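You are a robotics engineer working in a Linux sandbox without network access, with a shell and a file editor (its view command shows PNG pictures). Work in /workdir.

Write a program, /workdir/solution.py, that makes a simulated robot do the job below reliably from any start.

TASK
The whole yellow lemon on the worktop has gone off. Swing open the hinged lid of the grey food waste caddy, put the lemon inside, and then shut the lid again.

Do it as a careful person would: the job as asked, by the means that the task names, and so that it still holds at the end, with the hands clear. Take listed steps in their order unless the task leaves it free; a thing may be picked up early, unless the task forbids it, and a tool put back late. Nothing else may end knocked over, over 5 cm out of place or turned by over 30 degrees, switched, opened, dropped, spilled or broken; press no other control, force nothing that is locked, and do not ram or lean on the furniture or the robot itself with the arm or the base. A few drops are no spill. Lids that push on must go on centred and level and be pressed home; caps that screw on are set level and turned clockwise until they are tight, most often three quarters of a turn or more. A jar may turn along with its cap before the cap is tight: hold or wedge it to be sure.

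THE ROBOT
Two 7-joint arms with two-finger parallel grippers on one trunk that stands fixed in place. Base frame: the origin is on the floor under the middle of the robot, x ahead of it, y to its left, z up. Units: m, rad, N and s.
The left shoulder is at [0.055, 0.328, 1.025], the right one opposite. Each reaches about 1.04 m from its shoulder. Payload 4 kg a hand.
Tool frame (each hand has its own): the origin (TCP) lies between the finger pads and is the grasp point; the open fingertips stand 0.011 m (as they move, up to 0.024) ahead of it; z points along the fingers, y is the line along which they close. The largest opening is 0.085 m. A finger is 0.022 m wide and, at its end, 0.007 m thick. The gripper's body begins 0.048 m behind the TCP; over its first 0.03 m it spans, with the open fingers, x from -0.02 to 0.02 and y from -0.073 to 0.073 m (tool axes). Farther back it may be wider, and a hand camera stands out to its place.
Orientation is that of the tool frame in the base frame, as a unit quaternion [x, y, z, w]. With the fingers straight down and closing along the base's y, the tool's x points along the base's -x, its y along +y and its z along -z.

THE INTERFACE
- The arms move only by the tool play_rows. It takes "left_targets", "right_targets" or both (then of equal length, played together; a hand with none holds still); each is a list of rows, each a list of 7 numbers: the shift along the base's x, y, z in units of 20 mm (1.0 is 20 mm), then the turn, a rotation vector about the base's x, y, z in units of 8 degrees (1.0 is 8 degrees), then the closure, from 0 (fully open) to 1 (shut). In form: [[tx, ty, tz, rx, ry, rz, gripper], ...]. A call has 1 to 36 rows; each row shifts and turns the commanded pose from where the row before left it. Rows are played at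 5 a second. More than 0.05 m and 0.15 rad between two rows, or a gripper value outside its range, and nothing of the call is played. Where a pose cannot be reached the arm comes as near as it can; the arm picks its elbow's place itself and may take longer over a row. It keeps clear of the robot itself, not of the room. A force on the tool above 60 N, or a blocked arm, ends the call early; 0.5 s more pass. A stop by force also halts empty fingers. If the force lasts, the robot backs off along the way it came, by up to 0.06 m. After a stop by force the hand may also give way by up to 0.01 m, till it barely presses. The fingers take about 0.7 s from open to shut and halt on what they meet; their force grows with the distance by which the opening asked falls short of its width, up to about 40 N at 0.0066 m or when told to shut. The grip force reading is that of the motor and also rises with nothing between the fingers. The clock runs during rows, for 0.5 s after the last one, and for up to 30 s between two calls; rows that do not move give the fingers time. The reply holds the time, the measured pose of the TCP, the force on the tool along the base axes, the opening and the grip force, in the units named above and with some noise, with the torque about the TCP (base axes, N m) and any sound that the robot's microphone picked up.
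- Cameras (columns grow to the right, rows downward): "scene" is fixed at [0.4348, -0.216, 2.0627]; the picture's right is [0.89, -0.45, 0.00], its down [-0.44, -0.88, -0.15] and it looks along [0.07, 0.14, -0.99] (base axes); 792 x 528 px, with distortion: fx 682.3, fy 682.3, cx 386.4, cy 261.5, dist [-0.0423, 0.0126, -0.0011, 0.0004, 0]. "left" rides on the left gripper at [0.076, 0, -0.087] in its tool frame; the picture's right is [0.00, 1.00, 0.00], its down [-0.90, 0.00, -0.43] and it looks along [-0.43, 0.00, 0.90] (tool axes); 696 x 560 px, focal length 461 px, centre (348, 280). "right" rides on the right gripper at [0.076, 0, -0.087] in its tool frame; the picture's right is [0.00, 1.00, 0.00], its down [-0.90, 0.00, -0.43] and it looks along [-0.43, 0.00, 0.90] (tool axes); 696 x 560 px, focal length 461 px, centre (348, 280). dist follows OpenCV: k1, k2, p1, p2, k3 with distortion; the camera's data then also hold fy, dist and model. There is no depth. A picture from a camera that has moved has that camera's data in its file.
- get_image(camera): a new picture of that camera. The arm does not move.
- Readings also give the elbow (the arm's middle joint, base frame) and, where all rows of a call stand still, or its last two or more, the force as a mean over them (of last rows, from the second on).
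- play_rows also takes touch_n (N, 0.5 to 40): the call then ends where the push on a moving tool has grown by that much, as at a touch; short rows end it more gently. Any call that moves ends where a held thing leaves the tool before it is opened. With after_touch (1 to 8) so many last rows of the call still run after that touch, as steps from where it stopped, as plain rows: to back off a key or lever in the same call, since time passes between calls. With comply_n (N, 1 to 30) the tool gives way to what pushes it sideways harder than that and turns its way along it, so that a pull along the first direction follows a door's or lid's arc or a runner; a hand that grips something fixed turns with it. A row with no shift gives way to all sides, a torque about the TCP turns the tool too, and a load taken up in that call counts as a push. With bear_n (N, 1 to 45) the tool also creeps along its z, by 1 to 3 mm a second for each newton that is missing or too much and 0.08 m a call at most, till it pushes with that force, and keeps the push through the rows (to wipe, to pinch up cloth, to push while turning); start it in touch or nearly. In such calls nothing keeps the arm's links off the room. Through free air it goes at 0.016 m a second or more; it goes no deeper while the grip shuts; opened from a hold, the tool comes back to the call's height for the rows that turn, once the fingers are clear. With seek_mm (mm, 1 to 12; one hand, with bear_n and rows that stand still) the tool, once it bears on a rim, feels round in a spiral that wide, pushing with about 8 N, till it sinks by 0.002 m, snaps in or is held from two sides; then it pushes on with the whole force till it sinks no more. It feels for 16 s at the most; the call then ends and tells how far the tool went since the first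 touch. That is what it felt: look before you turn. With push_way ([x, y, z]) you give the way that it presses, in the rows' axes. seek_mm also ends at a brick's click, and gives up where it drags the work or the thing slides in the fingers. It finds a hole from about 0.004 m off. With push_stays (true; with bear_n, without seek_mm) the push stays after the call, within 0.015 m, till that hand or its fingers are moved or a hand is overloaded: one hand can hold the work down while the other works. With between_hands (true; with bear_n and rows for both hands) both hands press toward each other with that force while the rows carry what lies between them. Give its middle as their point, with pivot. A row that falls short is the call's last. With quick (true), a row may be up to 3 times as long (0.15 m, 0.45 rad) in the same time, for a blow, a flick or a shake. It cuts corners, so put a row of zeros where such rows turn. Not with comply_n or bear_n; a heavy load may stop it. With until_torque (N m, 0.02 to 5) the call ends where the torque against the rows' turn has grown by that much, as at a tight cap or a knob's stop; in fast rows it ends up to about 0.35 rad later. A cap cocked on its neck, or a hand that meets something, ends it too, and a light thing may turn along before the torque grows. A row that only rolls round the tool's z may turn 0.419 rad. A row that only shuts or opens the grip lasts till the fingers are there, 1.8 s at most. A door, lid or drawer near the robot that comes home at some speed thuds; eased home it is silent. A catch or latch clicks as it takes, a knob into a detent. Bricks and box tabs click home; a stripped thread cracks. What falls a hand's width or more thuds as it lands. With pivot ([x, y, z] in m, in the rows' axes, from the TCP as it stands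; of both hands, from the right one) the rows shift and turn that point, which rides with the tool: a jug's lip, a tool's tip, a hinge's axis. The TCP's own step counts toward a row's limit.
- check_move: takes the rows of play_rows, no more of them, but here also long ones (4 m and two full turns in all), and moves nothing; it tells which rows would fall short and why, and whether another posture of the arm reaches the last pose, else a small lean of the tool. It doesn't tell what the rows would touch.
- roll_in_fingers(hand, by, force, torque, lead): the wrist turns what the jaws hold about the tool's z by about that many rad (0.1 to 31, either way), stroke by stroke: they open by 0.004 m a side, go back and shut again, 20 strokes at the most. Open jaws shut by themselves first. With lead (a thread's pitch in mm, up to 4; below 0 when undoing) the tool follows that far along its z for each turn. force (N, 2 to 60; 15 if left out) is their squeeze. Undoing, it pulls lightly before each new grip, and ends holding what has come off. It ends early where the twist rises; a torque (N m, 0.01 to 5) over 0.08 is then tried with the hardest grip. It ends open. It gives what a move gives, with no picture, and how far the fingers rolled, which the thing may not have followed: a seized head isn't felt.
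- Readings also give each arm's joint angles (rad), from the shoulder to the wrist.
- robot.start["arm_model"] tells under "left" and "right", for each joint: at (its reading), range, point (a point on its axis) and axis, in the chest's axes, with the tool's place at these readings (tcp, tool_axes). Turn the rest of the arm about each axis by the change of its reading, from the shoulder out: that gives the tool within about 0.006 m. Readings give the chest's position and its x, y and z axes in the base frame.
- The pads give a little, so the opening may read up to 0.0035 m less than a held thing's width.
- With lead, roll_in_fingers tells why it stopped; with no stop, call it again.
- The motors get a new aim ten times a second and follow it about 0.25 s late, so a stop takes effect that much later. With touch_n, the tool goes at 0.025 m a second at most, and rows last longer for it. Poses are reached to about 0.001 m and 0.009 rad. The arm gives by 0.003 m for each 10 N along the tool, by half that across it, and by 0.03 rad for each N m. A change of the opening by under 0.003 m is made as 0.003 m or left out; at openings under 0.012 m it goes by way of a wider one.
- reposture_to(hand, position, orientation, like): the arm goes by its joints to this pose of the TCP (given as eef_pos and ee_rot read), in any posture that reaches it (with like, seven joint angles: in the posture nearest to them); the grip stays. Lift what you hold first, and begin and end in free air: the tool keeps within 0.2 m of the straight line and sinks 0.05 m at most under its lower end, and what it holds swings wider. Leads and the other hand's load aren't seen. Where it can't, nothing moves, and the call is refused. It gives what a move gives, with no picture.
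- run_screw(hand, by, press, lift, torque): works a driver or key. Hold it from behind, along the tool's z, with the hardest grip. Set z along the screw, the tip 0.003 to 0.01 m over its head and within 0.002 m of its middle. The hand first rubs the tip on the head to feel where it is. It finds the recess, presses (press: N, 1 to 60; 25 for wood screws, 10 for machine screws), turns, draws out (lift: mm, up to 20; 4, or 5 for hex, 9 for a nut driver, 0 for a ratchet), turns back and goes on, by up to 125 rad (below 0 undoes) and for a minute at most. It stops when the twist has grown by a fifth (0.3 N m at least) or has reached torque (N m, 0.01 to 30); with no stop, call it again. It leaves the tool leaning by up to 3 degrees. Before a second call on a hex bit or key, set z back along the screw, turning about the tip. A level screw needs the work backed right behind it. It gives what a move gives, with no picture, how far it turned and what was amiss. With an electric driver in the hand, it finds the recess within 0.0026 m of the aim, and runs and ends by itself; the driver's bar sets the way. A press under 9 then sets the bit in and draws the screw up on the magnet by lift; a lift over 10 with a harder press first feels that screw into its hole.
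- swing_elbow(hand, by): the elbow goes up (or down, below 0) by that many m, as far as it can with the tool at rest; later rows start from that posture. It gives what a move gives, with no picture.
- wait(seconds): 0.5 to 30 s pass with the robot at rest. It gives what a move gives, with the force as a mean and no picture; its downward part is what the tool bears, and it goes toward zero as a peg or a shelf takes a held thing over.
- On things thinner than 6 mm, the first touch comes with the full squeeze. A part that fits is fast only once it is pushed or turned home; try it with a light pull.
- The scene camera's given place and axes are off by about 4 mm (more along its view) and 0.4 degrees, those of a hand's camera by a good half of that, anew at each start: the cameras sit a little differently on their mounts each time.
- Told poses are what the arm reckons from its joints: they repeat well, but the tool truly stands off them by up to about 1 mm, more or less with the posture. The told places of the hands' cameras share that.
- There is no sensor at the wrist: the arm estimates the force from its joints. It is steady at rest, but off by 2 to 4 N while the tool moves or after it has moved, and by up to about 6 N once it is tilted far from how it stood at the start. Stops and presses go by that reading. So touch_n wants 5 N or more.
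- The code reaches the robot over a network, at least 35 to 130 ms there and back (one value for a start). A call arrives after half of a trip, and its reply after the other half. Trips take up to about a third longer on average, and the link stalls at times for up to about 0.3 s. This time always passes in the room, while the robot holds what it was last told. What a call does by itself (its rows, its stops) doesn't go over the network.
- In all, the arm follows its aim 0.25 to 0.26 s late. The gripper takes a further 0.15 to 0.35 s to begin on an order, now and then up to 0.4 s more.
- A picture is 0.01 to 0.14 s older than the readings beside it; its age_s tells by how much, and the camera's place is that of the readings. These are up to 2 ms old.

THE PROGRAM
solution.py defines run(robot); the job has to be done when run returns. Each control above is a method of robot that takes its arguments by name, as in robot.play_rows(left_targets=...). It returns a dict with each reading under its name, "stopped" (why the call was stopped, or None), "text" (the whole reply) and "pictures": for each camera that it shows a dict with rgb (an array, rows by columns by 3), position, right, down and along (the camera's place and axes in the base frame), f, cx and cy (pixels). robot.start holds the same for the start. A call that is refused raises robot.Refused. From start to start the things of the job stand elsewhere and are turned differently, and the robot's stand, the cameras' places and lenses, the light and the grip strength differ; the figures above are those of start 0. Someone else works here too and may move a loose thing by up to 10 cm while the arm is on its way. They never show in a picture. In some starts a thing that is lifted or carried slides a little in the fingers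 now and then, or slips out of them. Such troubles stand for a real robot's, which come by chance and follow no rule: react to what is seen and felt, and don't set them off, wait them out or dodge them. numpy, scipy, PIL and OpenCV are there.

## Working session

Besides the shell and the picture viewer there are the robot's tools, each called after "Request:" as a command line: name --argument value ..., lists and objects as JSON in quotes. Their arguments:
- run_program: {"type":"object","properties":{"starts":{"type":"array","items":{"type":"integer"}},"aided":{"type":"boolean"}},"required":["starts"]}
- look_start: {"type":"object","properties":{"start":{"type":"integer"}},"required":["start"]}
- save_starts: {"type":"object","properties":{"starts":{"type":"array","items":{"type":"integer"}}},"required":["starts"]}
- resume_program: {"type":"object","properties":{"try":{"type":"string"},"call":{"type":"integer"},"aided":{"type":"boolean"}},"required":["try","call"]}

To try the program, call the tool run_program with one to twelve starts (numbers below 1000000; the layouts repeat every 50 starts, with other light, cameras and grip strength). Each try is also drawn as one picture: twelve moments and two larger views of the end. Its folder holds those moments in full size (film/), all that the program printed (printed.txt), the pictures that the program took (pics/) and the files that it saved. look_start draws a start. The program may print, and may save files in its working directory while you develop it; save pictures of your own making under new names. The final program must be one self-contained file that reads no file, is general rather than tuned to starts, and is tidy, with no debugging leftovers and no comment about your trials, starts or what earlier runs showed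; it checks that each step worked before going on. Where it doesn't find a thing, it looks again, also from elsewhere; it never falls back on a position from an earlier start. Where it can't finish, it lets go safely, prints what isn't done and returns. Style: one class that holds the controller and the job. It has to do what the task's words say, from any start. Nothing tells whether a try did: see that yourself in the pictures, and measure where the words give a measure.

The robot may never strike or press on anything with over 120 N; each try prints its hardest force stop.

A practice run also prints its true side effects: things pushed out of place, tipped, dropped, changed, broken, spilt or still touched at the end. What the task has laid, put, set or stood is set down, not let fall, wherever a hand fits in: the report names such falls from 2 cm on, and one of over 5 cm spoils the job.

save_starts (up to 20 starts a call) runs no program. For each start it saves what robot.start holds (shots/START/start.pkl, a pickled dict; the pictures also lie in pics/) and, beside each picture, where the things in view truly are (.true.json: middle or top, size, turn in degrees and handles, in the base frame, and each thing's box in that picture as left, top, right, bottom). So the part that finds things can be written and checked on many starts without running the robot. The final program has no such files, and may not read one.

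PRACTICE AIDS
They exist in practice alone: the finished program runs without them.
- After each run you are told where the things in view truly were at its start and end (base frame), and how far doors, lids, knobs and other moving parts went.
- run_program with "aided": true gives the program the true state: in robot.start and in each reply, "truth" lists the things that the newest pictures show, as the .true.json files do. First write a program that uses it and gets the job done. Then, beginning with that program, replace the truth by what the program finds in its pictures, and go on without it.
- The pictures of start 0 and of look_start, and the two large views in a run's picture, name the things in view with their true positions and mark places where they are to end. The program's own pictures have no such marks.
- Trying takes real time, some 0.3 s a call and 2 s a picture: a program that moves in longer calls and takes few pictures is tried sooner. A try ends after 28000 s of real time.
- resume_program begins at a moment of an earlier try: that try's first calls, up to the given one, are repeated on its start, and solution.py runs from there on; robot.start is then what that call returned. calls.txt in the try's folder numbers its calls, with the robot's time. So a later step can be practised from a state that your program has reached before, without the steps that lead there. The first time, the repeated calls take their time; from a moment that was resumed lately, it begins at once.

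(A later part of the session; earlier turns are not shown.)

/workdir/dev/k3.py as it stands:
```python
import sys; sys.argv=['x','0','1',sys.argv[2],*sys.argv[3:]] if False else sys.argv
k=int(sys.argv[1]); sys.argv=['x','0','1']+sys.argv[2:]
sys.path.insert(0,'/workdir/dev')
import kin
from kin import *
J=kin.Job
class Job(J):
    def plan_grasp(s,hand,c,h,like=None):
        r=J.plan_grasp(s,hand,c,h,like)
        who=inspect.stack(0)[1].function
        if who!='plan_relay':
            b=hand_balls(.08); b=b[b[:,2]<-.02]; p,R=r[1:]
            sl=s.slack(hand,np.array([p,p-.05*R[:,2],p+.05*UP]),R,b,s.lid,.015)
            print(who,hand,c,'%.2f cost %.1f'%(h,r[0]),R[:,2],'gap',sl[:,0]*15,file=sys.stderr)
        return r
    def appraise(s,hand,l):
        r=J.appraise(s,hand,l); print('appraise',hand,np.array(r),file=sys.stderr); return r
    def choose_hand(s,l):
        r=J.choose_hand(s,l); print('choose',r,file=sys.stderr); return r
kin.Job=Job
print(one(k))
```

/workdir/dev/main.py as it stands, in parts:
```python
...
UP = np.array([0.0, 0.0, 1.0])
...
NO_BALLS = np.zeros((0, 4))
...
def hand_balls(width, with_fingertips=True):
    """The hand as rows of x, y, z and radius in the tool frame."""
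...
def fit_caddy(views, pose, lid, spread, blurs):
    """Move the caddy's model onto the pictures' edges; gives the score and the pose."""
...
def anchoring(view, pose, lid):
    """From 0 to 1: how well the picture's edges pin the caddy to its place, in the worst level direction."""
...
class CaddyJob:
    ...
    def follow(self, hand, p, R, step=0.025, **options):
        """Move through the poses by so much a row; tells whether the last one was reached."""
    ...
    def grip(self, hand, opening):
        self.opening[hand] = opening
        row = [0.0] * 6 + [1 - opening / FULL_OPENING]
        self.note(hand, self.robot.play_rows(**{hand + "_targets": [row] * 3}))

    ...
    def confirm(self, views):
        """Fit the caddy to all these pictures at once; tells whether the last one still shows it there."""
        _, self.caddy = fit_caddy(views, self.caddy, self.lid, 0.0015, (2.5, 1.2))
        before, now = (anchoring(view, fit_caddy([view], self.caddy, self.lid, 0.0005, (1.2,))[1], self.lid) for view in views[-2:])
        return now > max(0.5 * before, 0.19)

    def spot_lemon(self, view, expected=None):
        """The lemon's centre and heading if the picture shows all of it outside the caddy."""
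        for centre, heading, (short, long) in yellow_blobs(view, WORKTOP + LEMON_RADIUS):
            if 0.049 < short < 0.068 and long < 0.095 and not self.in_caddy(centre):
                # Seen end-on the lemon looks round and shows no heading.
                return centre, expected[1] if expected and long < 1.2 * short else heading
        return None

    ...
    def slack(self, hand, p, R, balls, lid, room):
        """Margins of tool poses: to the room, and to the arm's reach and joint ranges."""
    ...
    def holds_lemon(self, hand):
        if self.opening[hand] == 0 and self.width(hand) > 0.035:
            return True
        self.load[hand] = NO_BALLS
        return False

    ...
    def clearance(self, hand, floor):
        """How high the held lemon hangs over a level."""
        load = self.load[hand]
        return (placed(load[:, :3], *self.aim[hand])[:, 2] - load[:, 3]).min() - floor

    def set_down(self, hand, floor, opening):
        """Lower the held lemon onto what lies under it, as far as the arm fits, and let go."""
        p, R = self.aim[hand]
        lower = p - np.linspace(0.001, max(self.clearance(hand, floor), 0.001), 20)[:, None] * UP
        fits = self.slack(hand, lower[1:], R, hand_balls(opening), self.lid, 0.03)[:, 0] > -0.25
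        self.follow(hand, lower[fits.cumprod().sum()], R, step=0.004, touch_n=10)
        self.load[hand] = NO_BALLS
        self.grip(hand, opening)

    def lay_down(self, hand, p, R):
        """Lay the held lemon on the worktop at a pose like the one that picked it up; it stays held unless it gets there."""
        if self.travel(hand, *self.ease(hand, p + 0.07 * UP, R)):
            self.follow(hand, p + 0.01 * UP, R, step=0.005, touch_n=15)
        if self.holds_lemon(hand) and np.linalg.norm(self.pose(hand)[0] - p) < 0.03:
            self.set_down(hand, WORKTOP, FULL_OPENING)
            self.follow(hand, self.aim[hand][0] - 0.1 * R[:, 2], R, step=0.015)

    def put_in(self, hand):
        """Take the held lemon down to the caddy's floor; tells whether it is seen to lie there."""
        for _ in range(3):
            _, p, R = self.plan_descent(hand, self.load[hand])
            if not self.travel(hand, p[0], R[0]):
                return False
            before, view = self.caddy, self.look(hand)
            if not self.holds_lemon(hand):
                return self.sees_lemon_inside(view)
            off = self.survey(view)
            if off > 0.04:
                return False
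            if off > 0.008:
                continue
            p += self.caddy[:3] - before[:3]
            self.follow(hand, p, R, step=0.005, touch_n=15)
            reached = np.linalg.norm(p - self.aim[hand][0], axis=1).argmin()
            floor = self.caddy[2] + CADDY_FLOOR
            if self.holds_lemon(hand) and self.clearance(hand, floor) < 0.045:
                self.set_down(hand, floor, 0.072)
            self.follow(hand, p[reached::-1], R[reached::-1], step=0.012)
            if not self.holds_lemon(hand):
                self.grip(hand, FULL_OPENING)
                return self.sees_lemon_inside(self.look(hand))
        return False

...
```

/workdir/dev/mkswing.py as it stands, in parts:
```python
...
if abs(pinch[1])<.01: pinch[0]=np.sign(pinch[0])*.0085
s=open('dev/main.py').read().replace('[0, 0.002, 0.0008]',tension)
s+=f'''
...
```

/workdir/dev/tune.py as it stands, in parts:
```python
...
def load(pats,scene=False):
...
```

```bash
cd /workdir; python - <<'E'
s=open('dev/main.py').read()
old=s[s.index("        before, now = (anchoring("):s.index("    def spot_lemon")]
new="""        return anchoring(views[-1], fit_caddy(views[-1:], self.caddy, self.lid, 0.0005, (1.2,))[1], self.lid) > 0.2

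"""
s=s.replace(old,new)
open('dev/main.py','w').write(s)
E
export OMP_NUM_THREADS=1; python dev/k3.py 6026 real 2>&1 | grep -v "^appraise.*cost\|^pick" | head -30; cat dev/k2.py | head -40
```

```text
appraise left [ 0.    0.6  11.98]
appraise right [0.02 0.43 6.53]
choose_hand left [0.59 0.04 0.93] 1.49 cost 0.0 [ 0. -0. -1.] gap [56.   95.94 95.94]
appraise right [0.02 0.42 6.54]
choose_hand right [0.59 0.04 0.93] 1.49 cost 0.0 [ 0.    0.04 -1.  ] gap [49.39 51.45 51.83]
appraise left [ 0.    1.12 12.77]
choose ('right', False)
appraise left [ 0.    0.6  12.92]
appraise right [0.02 0.46 6.64]
choose_hand left [0.59 0.04 0.93] 1.49 cost 0.0 [ 0. -0. -1.] gap [57.   96.05 96.05]
appraise right [0.02 0.48 6.61]
choose_hand right [0.59 0.04 0.93] 1.49 cost 0.0 [ 0.    0.04 -1.  ] gap [48.84 50.94 51.39]
appraise left [ 0.    0.87 12.8 ]
choose ('right', False)
appraise left [ 0.    0.94 12.  ]
appraise right [0.02 0.43 6.75]
choose_hand left [0.59 0.04 0.93] 1.49 cost 0.0 [ 0. -0. -1.] gap [57.   96.05 96.05]
appraise right [0.02 0.46 6.53]
choose_hand right [0.59 0.04 0.93] 1.49 cost 0.0 [ 0.    0.05 -1.  ] gap [48.37 50.45 50.97]
appraise left [ 0.    1.3  20.25]
choose ('right', False)
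appraise left [ 0.    1.08 13.91]
appraise right [0.02 0.43 6.62]
choose_hand left [0.59 0.04 0.93] 1.49 cost 0.0 [ 0. -0. -1.] gap [57.   96.05 96.05]
appraise right [0.02 0.56 6.54]
choose_hand right [0.59 0.04 0.93] 1.49 cost 0.0 [ 0.01  0.05 -1.  ] gap [48.75 50.91 51.36]
appraise left [ 0.    0.63 11.94]
choose ('right', False)
appraise left [ 0.    0.88 12.65]
appraise right [0.02 0.44 6.56]
import sys; sys.path.insert(0,'/workdir/dev')
import kin
from kin import *
k=int(sys.argv[1]); sys.argv=['','','',sys.argv[2]]
def wrap(name,f):
    old=getattr(Job,name)
    def new(s,*a,**k):
        r=old(s,*a,**k); print(name,f(s,a,r),file=sys.stderr); return r
    setattr(Job,name,new)
wrap('appraise',lambda s,a,r:(a[0],a[1][0],np.array(r)))
wrap('plan_relay',lambda s,a,r:(a[0],round(r[0],1),r[1]))
wrap('choose_hand',lambda s,a,r:r)
wrap('pick_lemon',lambda s,a,r:r)
wrap('put_in',lambda s,a,r:r)
print(one(k))
```

```bash
cd /workdir; python - <<'E'
s=open('dev/main.py').read()
old=s[s.index("    def set_down(self"):s.index("    def lay_down(self")]
new='''    def set_down(self, hand, floor, opening):
        """Lower the held lemon onto what lies under it, as far as the arm fits, and let go unless it still hangs high."""
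        p, R = self.aim[hand]
        lower = p - np.linspace(0.001, max(self.clearance(hand, floor), 0.001), 20)[:, None] * UP
        fits = self.slack(hand, lower[1:], R, hand_balls(opening), self.lid, 0.03)[:, 0] > -0.25
        self.follow(hand, lower[fits.cumprod().sum()], R, step=0.004, touch_n=10)
        if self.clearance(hand, floor) < 0.045:
            self.load[hand] = NO_BALLS
            self.grip(hand, opening)

'''
s=s.replace(old,new).replace("if self.holds_lemon(hand) and self.clearance(hand, floor) < 0.045:","if self.holds_lemon(hand) and self.clearance(hand, floor) < 0.08:")
open('dev/main.py','w').write(s)
E
export OMP_NUM_THREADS=1; python dev/k2.py 6026 real 2>&1 | tail -4; timeout 560 python dev/kin.py 7000 7150 real 26,28,47,17,16
```

```text
choose_hand ('right', False)
pick_lemon True
put_in True
(True, True, "6026 L26 caddy caddy [ 0.67 -0.31]   -5 lemon [0.59 0.04]  {'FALL 41': 1} {'r fore follow<set_down<put_in<bin_lemon': -7, 'r fore grip<set_down<put_in<bin_lemon': -7}")
7000 L26 lemon caddy [ 0.69 -0.22]    4 lemon [0.59 0.04]   {'l hand follow<set_down<put_in<bin_lemon': -7, 'l hand grip<set_down<put_in<bin_lemon': -7}
7001 L28 lemon caddy [ 0.67 -0.29]   26 lemon [0.64 0.35]   {'r hand follow<set_down<put_in<bin_lemon': -5, 'r hand grip<set_down<put_in<bin_lemon': -5}
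7008 L17 lemon caddy [ 0.64 -0.15]  -12 lemon [0.62 0.31]   {'l hand follow<set_down<put_in<bin_lemon': -7, 'l hand grip<set_down<put_in<bin_lemon': -7}
7010 L26 lemon caddy [ 0.69 -0.22]    4 lemon [0.59 0.04]   {'l hand follow<set_down<put_in<bin_lemon': -7, 'l hand grip<set_down<put_in<bin_lemon': -7}
7011 L28 lemon caddy [ 0.67 -0.29]   26 lemon [0.64 0.35]   {'r hand follow<set_down<put_in<bin_lemon': -6, 'r hand grip<set_down<put_in<bin_lemon': -6}
7015 L26 lemon caddy [ 0.69 -0.22]    4 lemon [0.59 0.04]   {'l hand follow<set_down<put_in<bin_lemon': -7, 'l hand grip<set_down<put_in<bin_lemon': -7}
7018 L17 caddy caddy [ 0.72 -0.16]   -5 lemon [0.62 0.31]  {'FALL 15': 1} {'l hand follow<set_down<put_in<bin_lemon': -7, 'l hand grip<set_down<put_in<bin_lemon': -7}
7021 L28 lemon caddy [ 0.67 -0.29]   26 lemon [0.64 0.35]  {'FALL 15': 1} {'l hand follow<set_down<put_in<bin_lemon': -7, 'l hand grip<set_down<put_in<bin_lemon': -7}
7022 L47 caddy caddy [ 0.62 -0.38]   -4 lemon [ 0.56 -0.04]  {'FALL 18': 1} {'r fore follow<set_down<put_in<bin_lemon': -5, 'r fore grip<set_down<put_in<bin_lemon': -5}
7023 L17 lemon caddy [ 0.64 -0.15]  -12 lemon [0.62 0.31]   {'l hand follow<set_down<put_in<bin_lemon': -7, 'l hand grip<set_down<put_in<bin_lemon': -7}
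7025 L26 caddy caddy [ 0.7  -0.28]    6 lemon [0.59 0.04]  {'FALL 28': 1} {'l hand follow<set_down<put_in<bin_lemon': -7, 'l hand grip<set_down<put_in<bin_lemon': -7}
7026 L28 lemon caddy [ 0.67 -0.29]   26 lemon [0.64 0.35]  {'FALL 16': 1} {'l hand follow<set_down<put_in<bin_lemon': -7, 'l hand grip<set_down<put_in<bin_lemon': -7}
7028 L17 lemon caddy [ 0.64 -0.15]  -12 lemon [0.62 0.31]   {'l hand follow<set_down<put_in<bin_lemon': -7, 'l hand grip<set_down<put_in<bin_lemon': -7}
7032 L47 caddy caddy [ 0.58 -0.43]    5 lemon [ 0.56 -0.04]   {'r hand follow<set_down<put_in<bin_lemon': -2, 'r hand grip<set_down<put_in<bin_lemon': -2}
7033 L17 lemon caddy [ 0.64 -0.15]  -12 lemon [0.62 0.31]   {'l hand follow<set_down<put_in<bin_lemon': -7, 'l hand grip<set_down<put_in<bin_lemon': -7}
7035 L26 lemon caddy [ 0.69 -0.22]    4 lemon [0.59 0.04]   {'l hand follow<set_down<put_in<bin_lemon': -7, 'l hand grip<set_down<put_in<bin_lemon': -7}
7037 L47 caddy caddy [ 0.57 -0.33]   -7 lemon [ 0.56 -0.04]   {'r hand follow<set_down<put_in<bin_lemon': -2, 'r hand grip<set_down<put_in<bin_lemon': -2}
7038 L17 lemon caddy [ 0.64 -0.15]  -12 lemon [0.62 0.31]   {'l hand follow<set_down<put_in<bin_lemon': -7, 'l hand grip<set_down<put_in<bin_lemon': -7, 'l hand follow<put_in<bin_lemon': -3}
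7040 L26 lemon caddy [ 0.69 -0.22]    4 lemon [0.59 0.04]   {'l hand follow<set_down<put_in<bin_lemon': -7, 'l hand grip<set_down<put_in<bin_lemon': -7}
7043 L17 caddy caddy [ 0.64 -0.24]   -7 lemon [0.62 0.31]   {'l hand follow<set_down<put_in<bin_lemon': -5, 'l hand grip<set_down<put_in<bin_lemon': -5}
7044 L16 caddy caddy [ 0.66 -0.15]   -3 lemon [0.68 0.11]   {'l hand follow<set_down<put_in<bin_lemon': -3, 'l hand grip<set_down<put_in<bin_lemon': -3}
7045 L26 caddy caddy [ 0.69 -0.29]    5 lemon [0.59 0.04]  {'FALL 38': 1} {'r fore follow<set_down<put_in<bin_lemon': -6, 'l hand follow<set_down<put_in<bin_lemon': -7, 'l hand grip<set_down<put_in<bin_lemon': -7}
7046 L28 lemon caddy [ 0.67 -0.29]   26 lemon [0.64 0.35]   {'r hand follow<set_down<put_in<bin_lemon': -5, 'r hand grip<set_down<put_in<bin_lemon': -5}
7048 L17 lemon caddy [ 0.64 -0.15]  -12 lemon [0.62 0.31]   {'l hand follow<set_down<put_in<bin_lemon': -6, 'l hand grip<set_down<put_in<bin_lemon': -6}
7051 L28 lemon caddy [ 0.67 -0.29]   26 lemon [0.64 0.35]   {'r hand follow<set_down<put_in<bin_lemon': -6, 'r hand grip<set_down<put_in<bin_lemon': -6}
7053 L17 lemon caddy [ 0.64 -0.15]  -12 lemon [0.62 0.31]   {'l hand follow<set_down<put_in<bin_lemon': -7, 'l hand grip<set_down<put_in<bin_lemon': -7}
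7056 L28 lemon caddy [ 0.67 -0.29]   26 lemon [0.64 0.35]   {'r hand follow<set_down<put_in<bin_lemon': -3, 'r hand grip<set_down<put_in<bin_lemon': -3}
7058 L17 lemon caddy [ 0.64 -0.15]  -12 lemon [0.62 0.31]   {'l hand follow<set_down<put_in<bin_lemon': -7, 'l hand grip<set_down<put_in<bin_lemon': -7}
7060 L26 lemon caddy [ 0.69 -0.22]    4 lemon [0.59 0.04]   {'l hand follow<set_down<put_in<bin_lemon': -7, 'l hand grip<set_down<put_in<bin_lemon': -7}
7061 L28 lemon caddy [ 0.67 -0.29]   26 lemon [0.64 0.35]  {'FALL 18': 1} {'l hand follow<set_down<put_in<bin_lemon': -7, 'l hand grip<set_down<put_in<bin_lemon': -7}
7062 L47 caddy caddy [ 0.62 -0.34]   10 lemon [ 0.56 -0.04]  {'FALL 17': 1} {'r fore follow<set_down<put_in<bin_lemon': -5, 'r fore grip<set_down<put_in<bin_lemon': -5}
7063 L17 caddy caddy [ 0.74 -0.13]   -8 lemon [0.62 0.31]   {'r hand follow<set_down<put_in<bin_lemon': -7, 'r hand grip<set_down<put_in<bin_lemon': -7}
7070 L26 caddy caddy [ 0.7  -0.29]   11 lemon [0.59 0.04]  {'FALL 45': 1} {'r fore follow<set_down<put_in<bin_lemon': -7, 'r hand follow<set_down<put_in<bin_lemon': -7, 'r hand grip<set_down<put_in<bin_lemon': -7}
7071 L28 caddy caddy [ 0.72 -0.28]   30 lemon [0.64 0.35]   {'r hand follow<set_down<put_in<bin_lemon': -5, 'r hand grip<set_down<put_in<bin_lemon': -5}
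7073 L17 lemon caddy [ 0.64 -0.15]  -12 lemon [0.62 0.31]   {'l hand follow<set_down<put_in<bin_lemon': -7, 'l hand grip<set_down<put_in<bin_lemon': -7}
7075 L26 caddy caddy [ 0.64 -0.3 ]   11 lemon [0.59 0.04]  {'FALL 28': 1} {'l hand follow<set_down<put_in<bin_lemon': -6, 'l hand grip<set_down<put_in<bin_lemon': -6}
7078 L17 lemon caddy [ 0.64 -0.15]  -12 lemon [0.62 0.31]   {'l hand follow<set_down<put_in<bin_lemon': -6, 'l hand grip<set_down<put_in<bin_lemon': -6}
7079 L16 caddy caddy [ 0.66 -0.16]   -1 lemon [0.68 0.11]   {'l hand follow<set_down<put_in<bin_lemon': -4, 'l hand grip<set_down<put_in<bin_lemon': -4}
7080 L26 caddy caddy [ 0.7  -0.28]   -4 lemon [0.59 0.04]  {'FALL 39': 1} {'r fore follow<set_down<put_in<bin_lemon': -6, 'r hand follow<set_down<put_in<bin_lemon': -7, 'r hand grip<set_down<put_in<bin_lemon': -7, 'r fore grip<set_down<put_in<bin_lemon': -4}
7081 L28 lemon caddy [ 0.67 -0.29]   26 lemon [0.64 0.35]  {'FALL 15': 1} {'l hand follow<set_down<put_in<bin_lemon': -7, 'l hand grip<set_down<put_in<bin_lemon': -7}
7083 L17 caddy caddy [ 0.72 -0.21]  -14 lemon [0.62 0.31]   {'r hand follow<set_down<put_in<bin_lemon': -5, 'r hand grip<set_down<put_in<bin_lemon': -5}
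7086 L28 caddy caddy [ 0.71 -0.24]   18 lemon [0.64 0.35]   {'l hand follow<set_down<put_in<bin_lemon': -7, 'l hand grip<set_down<put_in<bin_lemon': -7}
7087 L47 caddy caddy [ 0.59 -0.37]    4 lemon [ 0.56 -0.04]   {'r fore follow<set_down<put_in<bin_lemon': -4, 'r fore grip<set_down<put_in<bin_lemon': -4}
7092 L47 caddy caddy [ 0.62 -0.44]   -0 lemon [ 0.56 -0.04]  {'FALL 21': 1} {'r fore follow<set_down<put_in<bin_lemon': -5, 'r fore grip<set_down<put_in<bin_lemon': -5}
7093 L17 lemon caddy [ 0.64 -0.15]  -12 lemon [0.62 0.31]   {'l hand follow<set_down<put_in<bin_lemon': -7, 'l hand grip<set_down<put_in<bin_lemon': -7}
7095 L26 lemon caddy [ 0.69 -0.22]    4 lemon [0.59 0.04]   {'l hand follow<set_down<put_in<bin_lemon': -7, 'l hand grip<set_down<put_in<bin_lemon': -7}
7096 L28 lemon caddy [ 0.67 -0.29]   26 lemon [0.64 0.35]   {'r hand follow<set_down<put_in<bin_lemon': -6, 'r hand grip<set_down<put_in<bin_lemon': -6}
7100 L26 lemon caddy [ 0.69 -0.22]    4 lemon [0.59 0.04]   {'l hand follow<set_down<put_in<bin_lemon': -7, 'l hand grip<set_down<put_in<bin_lemon': -7}
7101 L28 lemon caddy [ 0.67 -0.29]   26 lemon [0.64 0.35]   {'r hand follow<set_down<put_in<bin_lemon': -6, 'r hand grip<set_down<put_in<bin_lemon': -6}
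```

```bash
cd /workdir; wc -l dev/main.py; sed -n 1,420p dev/main.py
```

```text
1103 dev/main.py
"""Swing the food waste caddy's lid open by its tab, set the lemon down inside and shut the lid."""
import cv2
import numpy as np
from scipy.spatial.transform import Rotation, Slerp

UP = np.array([0.0, 0.0, 1.0])
RANDOM = np.random.default_rng(0)
WORKTOP = 0.9
CLEAR_DEPTH = 0.39  # behind this much of the worktop stand the tap and the washing-up

SIDE = {"left": 1, "right": -1}
UPPER_ARM, FOREARM, HAND = 0.4208, 0.3145, 0.3096
RAISE = np.array([0, -0.3, -0.35, 0, 0, 0])  # lifts a resting hand well above the open lid
FULL_OPENING = 0.0853
CAMERA_PLACE = np.array([0.076, 0.0, -0.087])
CAMERA_AXES = {"right": (0, 1, 0), "down": (-0.902, 0, -0.4317), "along": (-0.4317, 0, 0.902)}

# The caddy's frame: origin under its middle, x toward the tab, z up. The lid's frame starts at the hinge.
HINGE = np.array([-0.095, 0.0, 0.189])
TAB = np.array([0.1955, 0.0, 0.004])
TAB_SECTION = np.array([(190, 0, 6.5), (196, 0, 6.5), (197.5, 0, 5), (197.5, 0, 3), (196, 0, 1.8), (190, 0, 1.8)]) / 1000
TAB_WIDTH = 0.07
RIM, RIM_RADIUS = np.array([(0.187, 0, 0.005), (0.187, 0, 0.007)]), 0.005  # the lid's rounded edge beside the tab
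OPEN = np.radians(108)
ARC = np.linspace(0, OPEN, 13)
CADDY_FLOOR = 0.004
QUARTER_TURN = np.array([0, 0, 0, np.pi / 2, 0, 0])
LEMON_RADIUS, LEMON_REACH = 0.029, 0.04
NO_BALLS = np.zeros((0, 4))
RELAY_COST = 3.0  # of passing the lemon from one arm to the other, in the planner's measure
HOPELESS_COST = 25.0  # a grasp that costs more is out of reach or would hit something

# Pinches of the tab's two ends: where across the pad they lie, the hand's roll, and the hand's range
# of lean toward the hinge, on the way and with the lid shut (degrees, 0 is square to the lid).
PINCHES = [(-0.0085, 0, (-135, 42.5), (-110, 42.5)), (0.0085, 0, (-200, -45), (-92, -45))]
PINCHES += [(-0.009, roll, (-50, 42.5), (-3, 42.5)) for roll in (-14, -7, 7, 14)]


# ---------------------------------------------------------------- geometry

def unit(v):
    return v / np.linalg.norm(v, axis=-1, keepdims=True)


def turn(axis, angle):
    """Rotation matrices about a coordinate axis."""
    c, s = np.cos(angle), np.sin(angle)
    i, j = (axis + 1) % 3, (axis + 2) % 3
    R = np.zeros(np.shape(angle) + (3, 3))
    R[..., axis, axis] = 1
    R[..., i, i], R[..., i, j], R[..., j, i], R[..., j, j] = c, -s, s, c
    return R


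def frames(poses):
    """Positions and rotations for rows of x, y, z, yaw and two tilts."""
    return poses[..., :3], turn(0, poses[..., 4]) @ turn(1, poses[..., 5]) @ turn(2, poses[..., 3])


def placed(points, origin, axes):
    return origin[..., None, :] + points @ np.swapaxes(axes, -1, -2)


def between(first, last, share):
    """The pose a share of the way from one pose to another."""
    twist = Rotation.from_matrix(last[1] @ first[1].T).as_rotvec()
    return first[0] + share * (last[0] - first[0]), Rotation.from_rotvec(share * twist).as_matrix() @ first[1]


def beyond(a, b):
    """Signed distance from the region where both a and b are negative."""
    return np.hypot(np.maximum(a, 0), np.maximum(b, 0)) + np.minimum(np.maximum(a, b), 0)


def outside(x, y, half_x, half_y, radius):
    """Signed distance from a rounded rectangle."""
    return beyond(np.abs(x) - half_x + radius, np.abs(y) - half_y + radius) - radius


def caddy_gap(points, lid, with_bail=True):
    """Signed distance from the caddy's wall, lid and folded carrying handle."""
    x, y, z = np.moveaxis(points, -1, 0)
    side = outside(x, y, 0.088, 0.101, 0.033) + 0.07 * np.clip(0.188 - z, 0, 0.188)
    gap = beyond(np.abs(side - 0.003) - 0.0035, z - 0.188)
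    if with_bail:
        gap = np.minimum(gap, beyond(np.maximum(outside(x + 0.064, y, 0.068, 0.117, 0.01), -side), np.abs(z - 0.156) - 0.009))
    x, z = x - HINGE[0], z - HINGE[2]
    x, z = x * np.cos(lid) + z * np.sin(lid), z * np.cos(lid) - x * np.sin(lid)
    return np.minimum(gap, beyond(outside(x - 0.096, y, 0.091, 0.104, 0.035), np.abs(z - 0.006) - 0.001) - 0.005)


def minimise(cost, start, spread, rounds=12, count=160):
    """Cross-entropy search; cost takes one candidate per row."""
    mean = best = np.array(start, float)
    cover = np.diag(np.square(spread))
    for _ in range(rounds):
        tries = np.vstack([best, mean, RANDOM.multivariate_normal(mean, cover, count)])
        costs = cost(tries)
        elite = tries[np.argsort(costs)[:count // 8]]
        cover = 0.3 * cover + 0.7 * (elite - mean).T @ (elite - mean) / len(elite)
        mean, best = elite.mean(0), elite[0]
    return best, costs.min()


def penalty(slack):
    """Cost of margins that are comfortable from 1 on and broken below 0."""
    return (np.maximum(1 - slack, 0) ** 2 + 20 * np.maximum(-slack, 0)).sum(-1)


# ---------------------------------------------------------------- arm and hand

def shoulder(hand):
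    return np.array([0.06, 0.33 * SIDE[hand], 1.025])


def joints_for(hand, p, R):
    """The six angles that give a tool pose with the elbow at its highest."""
    wrist = p - HAND * R[..., 2] - shoulder(hand)
    span = np.linalg.norm(wrist, axis=-1)
    swing = np.arctan2(wrist[..., 1], wrist[..., 0])
    bend = np.arccos(np.clip((span ** 2 - UPPER_ARM ** 2 - FOREARM ** 2) / (2 * UPPER_ARM * FOREARM), -1, 1))
    lean = np.arccos(wrist[..., 2] / span) - np.arctan2(FOREARM * np.sin(bend), UPPER_ARM + FOREARM * np.cos(bend))
    M = turn(1, -lean - bend) @ turn(2, -swing) @ R * [-1, -1, 1]
    return np.stack([swing, lean, bend, np.arctan2(M[..., 1, 2], M[..., 0, 2]),
                     np.arccos(np.clip(M[..., 2, 2], -1, 1)), np.arctan2(M[..., 2, 1], -M[..., 2, 0])], -1)


def elbow_at(hand, q):
    return shoulder(hand) + UPPER_ARM * (turn(2, q[..., 0]) @ turn(1, q[..., 1]))[..., 2]


def pose_for(hand, q):
    fore = turn(2, q[..., 0]) @ turn(1, q[..., 1] + q[..., 2])
    R = fore @ turn(2, q[..., 3]) @ turn(1, q[..., 4]) @ turn(2, q[..., 5]) * [-1, -1, 1]
    return elbow_at(hand, q) + FOREARM * fore[..., 2] + HAND * R[..., 2], R


def rest_joints(hand, swing=1.35):
    return np.array([swing * SIDE[hand], 0.0, 1.45, 0.0, 1.55, 0.0])


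def pad_tip(width):
    """How far the fingertips stand ahead of the TCP at an opening."""
    return np.sqrt(0.0575 ** 2 - (width / 2 - 0.0057) ** 2) - 0.033


def pinch_depth(roll):
    """How far the middle of a pinched tab lies behind the fingertips."""
    return 0.004 + TAB_WIDTH / 2 * abs(np.sin(roll)) if roll else 0.0025


def seat(pinch, lean):
    """How far out from its place on the tab a pinch stands when the pads touch the lid's rim."""
    across, roll, _ = pinch
    gaps = np.arange(-0.002, 0.008, 0.0002)
    rim = placed((RIM[:, None] - TAB - np.outer(gaps, [1, 0, 0])).reshape(-1, 3), np.zeros(3), turn(1, lean))
    reach = pinch_depth(roll) + TAB_WIDTH / 2 * abs(np.sin(roll))
    clear = beyond(np.abs(rim[..., 0] + across) - 0.011, -rim[..., 2] - reach) > RIM_RADIUS
    return gaps[clear.reshape(np.shape(lean) + (2, -1)).all(-2).argmax(-1)]


def hand_balls(width, with_fingertips=True):
    """The hand as rows of x, y, z and radius in the tool frame."""
    y, tip = width / 2, pad_tip(width)
    half = [(0, 0.046 + 0.4 * y, -0.038, 0.013), (0, 0.059, -0.062, 0.015), (0, 0.055, -0.084, 0.015),
            (0, 0.036, -0.056, 0.02), (0, 0.022, -0.08, 0.028), (0.06, 0.028, -0.154, 0.025)]
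    if with_fingertips:
        half += [(0, y + 0.012, tip - 0.03, 0.011)] + [(x, y + 0.004, tip - 0.005, 0.007) for x in (-0.006, 0.006)]
    middle = [(0, 0, z, 0.041) for z in np.arange(-0.115, -0.28, -0.025)]
    middle += [(-0.042, 0, -0.1, 0.025), (0.082, 0, -0.098, 0.026), (0.06, 0, -0.154, 0.025)]
    return np.vstack([half, np.array(half) * [1, -1, 1, 1], middle])


# ---------------------------------------------------------------- pictures

def project(view, points):
    local = (points - view["position"]) @ np.column_stack([view["right"], view["down"], view["along"]])
    x, y = np.moveaxis(local[..., :2] / np.maximum(local[..., 2:], 0.01), -1, 0)
    if view.get("dist") is not None:
        k1, k2, p1, p2, k3 = view["dist"]
        r = np.minimum(x * x + y * y, 2.0)
        gain = 1 + r * (k1 + r * (k2 + r * k3))
        x, y = x * gain + 2 * p1 * x * y + p2 * (r + 2 * x * x), y * gain + p1 * (r + 2 * y * y) + 2 * p2 * x * y
    return np.stack([view["cx"] + view["f"] * x, view["cy"] + view.get("fy", view["f"]) * y], -1)


def sight(view, pixels):
    """Unit rays through pixels."""
    matrix = np.array([[view["f"], 0, view["cx"]], [0, view.get("fy", view["f"]), view["cy"]], [0, 0, 1.0]])
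    lens = np.zeros(5) if view.get("dist") is None else np.array(view["dist"], float)
    flat = cv2.undistortPoints(pixels.reshape(-1, 1, 2).astype(float), matrix, lens)[:, 0]
    return unit(flat[:, :1] * view["right"] + flat[:, 1:] * view["down"] + view["along"])


def in_view(view, points):
    pixels = project(view, points)
    return ((pixels > 3) & (pixels < np.array(view["rgb"].shape[1::-1]) - 4)).all(-1)


def sample(image, pixels):
    flat = pixels.reshape(-1, pixels.shape[-2], 2).astype(np.float32)
    return cv2.remap(image, flat, None, cv2.INTER_LINEAR).reshape(*pixels.shape[:-1], -1)


def gradients(view, blur):
    known = view.setdefault("gradients", {})
    if blur not in known:
        image = cv2.GaussianBlur(np.sqrt(view["rgb"].astype(np.float32) / 255), (0, 0), blur)
        known[blur] = [cv2.Sobel(image, cv2.CV_32F, 1 - k, k) * blur / 8 for k in (0, 1)]
    return known[blur]


def support(view, blur, points, tangents, origin, axes):
    """From 0 to 1 for each outline point: how clearly the picture shows an edge along its tangent."""
    pixels = project(view, placed(points, origin, axes))
    way = project(view, placed(points + 0.001 * tangents, origin, axes)) - pixels
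    way /= np.linalg.norm(way, axis=-1, keepdims=True) + 1e-9
    gx, gy = (sample(slope, pixels) for slope in gradients(view, blur))
    across = np.linalg.norm(gx * way[..., 1:] - gy * way[..., :1], axis=-1)
    along = np.linalg.norm(gx * way[..., :1] + gy * way[..., 1:], axis=-1)
    edge = np.maximum(across - along, 0)
    return edge / (edge + 0.03)


def polyline(corners, count):
    """Evenly spaced points and their tangents."""
    corners = np.asarray(corners, float)
    run = np.r_[0, np.cumsum(np.linalg.norm(np.diff(corners, axis=0), axis=1))]
    marks = (np.arange(count) + 0.5) / count * run[-1]
    points = np.column_stack([np.interp(marks, run, column) for column in corners.T])
    return points, unit(np.diff(corners, axis=0))[np.searchsorted(run, marks) - 1]


def ring(half_x, half_y, radius, height, count):
    """A level rounded rectangle, anticlockwise."""
    angles = np.linspace(0, np.pi / 2, 12) + np.pi / 2 * np.arange(4)[:, None]
    x = np.array([[1], [-1], [-1], [1]]) * (half_x - radius) + radius * np.cos(angles)
    y = np.array([[1], [1], [-1], [-1]]) * (half_y - radius) + radius * np.sin(angles)
    corners = np.column_stack([x.ravel(), y.ravel(), np.full(x.size, height)])
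    return polyline(np.vstack([corners, corners[0]]), count)


def contour(points, tangents, radius, eye, side=None):
    """The silhouette of a tube round a line; by default the outer one of an anticlockwise line."""
    side = np.sign((eye - points)[:, 2:]) if side is None else side
    return points + radius * side * unit(np.cross(tangents, eye - points)), tangents


def pad_edges(width):
    """The edges of both finger pads that the hand's camera sees, in the tool frame."""
    lines = [((0.0108, y, -0.024), (0.0108, y, 0.005)) for y in (0.0016, 0.0067)]
    lines += [((-0.0108, 0, -0.024), (-0.0108, 0, 0.005)), ((-0.007, 0, 0.0109), (0.007, 0, 0.0109)),
              ((0.0108, 0.002, -0.0263), (0.0108, 0.006, -0.0263)), ((0.0096, 0.001, 0.0097), (0.0096, 0.006, 0.0097)),
              ((-0.009, 0, -0.0263), (0.009, 0, -0.0263))]
    parts = [polyline((np.array(line) + [0, width / 2, 0]) * [1, side, 1], 7) for line in lines for side in (1, -1)]
    return [np.vstack(column) for column in zip(*parts)]


def tab_edges(eye):
    """The outline of the tab as an eye sees it, all in the lid's frame."""
    rays = unit((TAB_SECTION - eye) * [1, 0, 1])
    bearings = np.cross(rays, rays.mean(0))[:, 1]
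    a, b, half = TAB_SECTION[bearings.argmin()], TAB_SECTION[bearings.argmax()], np.array([0, TAB_WIDTH / 2, 0])
    return [polyline([a - half, a + half], 10), polyline([b - half, b + half], 10),
            polyline([a - half, b - half], 4), polyline([a + half, b + half], 4)]


def wall_edges(eye):
    """The silhouettes of the caddy's tapered wall as an eye sees them; from straight above there are none."""
    (top, way), (foot, _) = ring(0.09, 0.103, 0.038, 0.175, 240), ring(0.0765, 0.0895, 0.029, 0.01, 240)
    facing = np.flatnonzero((np.cross(way, top - foot) * (eye - top)).sum(1) > 0)
    leftward = facing[np.argsort(np.cross(top[facing], eye)[:, 2])]
    return [polyline([top[k], foot[k]], 16) for k in np.r_[leftward[:1], leftward[-1:]]]


def unblocked(lines, eye, lid, start, graze):
    """The points and tangents of outlines whose rays to the eye, from a distance on, no more than graze the caddy."""
    points, tangents = (np.vstack(column) for column in zip(np.zeros((2, 0, 3)), *lines))
    rays = points[:, None] + np.arange(start, 0.3, 0.002)[:, None] * unit(eye - points)[:, None]
    seen = caddy_gap(rays, lid, with_bail=False).min(1) > -graze
    return points[seen], tangents[seen]


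def caddy_edges(eye, lid):
    """The caddy's outline points and tangents that an eye sees, all in the caddy's frame."""
    swing = turn(1, -lid)
    lid_eye = (eye - HINGE) @ swing
    points, tangents = ring(0.0905, 0.1035, 0.0345, 0.006, 80)
    free = (points[:, 0] < 0) | (np.abs(points[:, 1]) > 0.037)
    slab = contour(points[free] + [0.096, 0, 0], tangents[free], 0.0055, lid_eye)
    points, tangents = ring(0.092, 0.105, 0.035, 0.012 if lid_eye[2] > 0.006 else 0.0, 48)
    face = points + [0.096, 0, 0], tangents
    parts = [(p @ swing.T + HINGE, t @ swing.T) for p, t in [slab, face] + tab_edges(lid_eye)]
    bail = np.array([(0, 0.115, 0.164), (-0.116, 0.115, 0.152), (-0.127, 0.104, 0.152)])
    bail = polyline(np.vstack([bail, bail[::-1] * [1, -1, 1]]), 20)
    parts += [contour(*bail, 0.003, eye, side) for side in (1, -1)]
    parts.append(contour(*ring(0.092, 0.105, 0.037, 0.184, 40), 0.0038, eye))
    if lid:
        parts += [ring(0.094, 0.107, 0.04, 0.188, 40), ring(0.087, 0.1, 0.033, 0.188, 40), ring(0.072, 0.086, 0.029, 0.007, 24)]
    return [np.vstack(column) for column in zip(unblocked(parts, eye, lid, 0.008, 0.0015), unblocked(wall_edges(eye), eye, lid, 0.05, 0.004))]


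def visible_edges(view, pose, lid):
    origin, axes = frames(pose)
    points, tangents = caddy_edges((view["position"] - origin) @ axes, lid)
    keep = in_view(view, placed(points, origin, axes)) & ~hidden(view, placed(points, origin, axes))
    return points[keep], tangents[keep]


def fit_caddy(views, pose, lid, spread, blurs):
    """Move the caddy's model onto the pictures' edges; gives the score and the pose."""
    spread = np.array([spread, spread, 0.001, spread * 8, 0.003, 0.003])
    for blur in blurs:
        edges = [visible_edges(view, pose, lid) for view in views]
        if min(len(points) for points, _ in edges) < 20:
            return 0.0, pose

        def cost(poses):
            unlevel = (((poses[:, [2, 4, 5]] - [WORKTOP, 0, 0]) / [0.001, 0.004, 0.004]) ** 2).sum(1)
            seen = [support(view, blur, *edge, *frames(poses)) for view, edge in zip(views, edges)]
            return 0.003 * unlevel - np.hstack(seen).mean(1)

        pose, value = minimise(cost, pose, spread, 8, 96)
        spread = spread / 2
    return -value, pose


def evidence(view, pose, lid):
    """How much more of the caddy's outline the picture shows than chance would; fair between open and shut."""
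    edges = visible_edges(view, pose, lid)
    return (support(view, 1.2, *edges, *frames(pose)) - 0.25).sum() if len(edges[0]) else 0.0


def anchoring(view, pose, lid):
    """From 0 to 1: how well the picture's edges pin the caddy to its place, in the worst level direction."""
    (points, tangents), (origin, axes) = visible_edges(view, pose, lid), frames(pose)
    if len(points) < 20:
        return 0.0
    normals = unit(np.cross(tangents, points - (view["position"] - origin) @ axes))
    weights = (normals @ turn(2, np.arange(4) * np.pi / 4)[..., 0].T) ** 2
    # A direction that hardly any edge crosses gets the benefit of the doubt.
    return ((support(view, 1.2, points, tangents, origin, axes) @ weights + 1) / (weights.sum(0) + 2.5)).min()


def hidden(view, points):
    """Which points the robot's own hand, or what it holds, covers."""
    balls = view.get("covers", NO_BALLS)
    rays, centres = unit(points - view["position"]), balls[:, :3] - view["position"]
    ahead = rays @ centres.T
    return ((ahead > 0) & ((centres ** 2).sum(1) - ahead ** 2 < balls[:, 3] ** 2)).any(1)


def pose_grid(xs, ys, yaws):
    x, y, yaw = np.meshgrid(xs, ys, yaws)
    return np.column_stack([x.ravel(), y.ravel(), np.full(x.size, WORKTOP), yaw.ravel(), np.zeros((x.size, 2))])


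def peaks(poses, scores, apart):
    """The four best poses that lie so far apart."""
    found = []
    for _ in range(4):
        found.append(poses[scores.argmax()])
        scores = np.where(np.linalg.norm(poses[:, :2] - found[-1][:2], axis=1) < apart, -np.inf, scores)
    return found


def search_caddy(view):
    """Rough poses, up to quarter turns, of plain rounded rectangles at the height of the caddy's top."""
    poses = pose_grid(np.arange(0.2, 1, 0.0125), np.arange(-0.85, 0.7, 0.0125), np.arange(0, np.pi, np.pi / 18))
    poses = poses[in_view(view, poses[:, :3] + 0.19 * UP)]
    busy = np.sqrt(sum((slope ** 2).sum(-1) for slope in gradients(view, 1.5)))
    busy = cv2.GaussianBlur(busy / (busy + 0.03), (0, 0), 3)
    points, tangents = ring(0.096, 0.109, 0.04, 0.192, 32)
    inner = np.vstack([points * [k, k, 1] for k in (0.75, 0.4)])[::2]
    scores = np.concatenate([support(view, 3, points, tangents, *frames(some)).mean(1)
                             - sample(busy, project(view, placed(inner, *frames(some)))).mean((1, 2))
                             for some in np.array_split(poses, len(poses) // 10000 + 1)])
    return peaks(poses, scores, 0.04)


def search_near(view, pose, lid, span):
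    """Rough poses of the caddy within a span of a known one."""
    edges, steps = visible_edges(view, pose, lid), np.linspace(-span, span, 25)
    if len(edges[0]) < 20:
        return []
    poses = pose_grid(pose[0] + steps, pose[1] + steps, pose[3] + 3 * steps[::2])
    return peaks(poses, support(view, 3, *edges, *frames(poses)).mean(1), span / 7)


def caddy_guesses(view, near):
    """Rough poses and lid angles of the caddy: near a pose if one is given, else anywhere in the picture."""
    if near is not None:
        return [(rough, lid) for lid in (0.0, OPEN) for rough in search_near(view, near, lid, 0.13)]
    return [(rough + quarter * QUARTER_TURN, lid) for rough in search_caddy(view) for quarter in range(4) for lid in (0.0, OPEN)]


def yellow_blobs(view, height):
    """Centre, heading and size of each lemon-yellow patch, taken to lie at a height; the yellowest first."""
    r, g, b = np.moveaxis(cv2.GaussianBlur(view["rgb"].astype(np.float32), (0, 0), 1), -1, 0)
    yellow = (g - b - np.abs(r - g)) / (np.maximum(r, g) + 15)
    mask = cv2.morphologyEx((yellow > 0.25).astype(np.uint8), cv2.MORPH_OPEN, np.ones((3, 3)))
    count, labels, stats, _ = cv2.connectedComponentsWithStats(mask)
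    found = []
    for label in 1 + np.flatnonzero(stats[1:count, cv2.CC_STAT_AREA] > 60):
        patch = labels == label
        strength = np.percentile(yellow[patch], 75)
        core = patch & (yellow > 0.5 * strength)
        rays = sight(view, cv2.convexHull(cv2.findNonZero(core.astype(np.uint8))))
        middle = unit(rays.mean(0))
        plane = np.linalg.svd(middle[None])[2][1:]
        m = cv2.moments((1000 * rays @ plane.T / (rays @ middle)[:, None]).astype(np.float32))
        if m["m00"] <= 0 or middle[2] > -0.2 or strength < 0.36:
            continue
        middle = unit(middle + np.array([m["m10"], m["m01"]]) / m["m00"] / 1000 @ plane)
        depth = (height - view["position"][2]) / middle[2]
        spread, ways = np.linalg.eigh(np.array([[m["mu20"], m["mu11"]], [m["mu11"], m["mu02"]]]) / m["m00"])
        axis = ways[:, 1] @ plane
        axis -= middle * axis[2] / middle[2]
        found.append((strength, view["position"] + depth * middle, np.arctan2(axis[1], axis[0]), 0.004 * np.sqrt(spread) * depth))
    return [blob[1:] for blob in sorted(found, key=lambda blob: -blob[0])]
```

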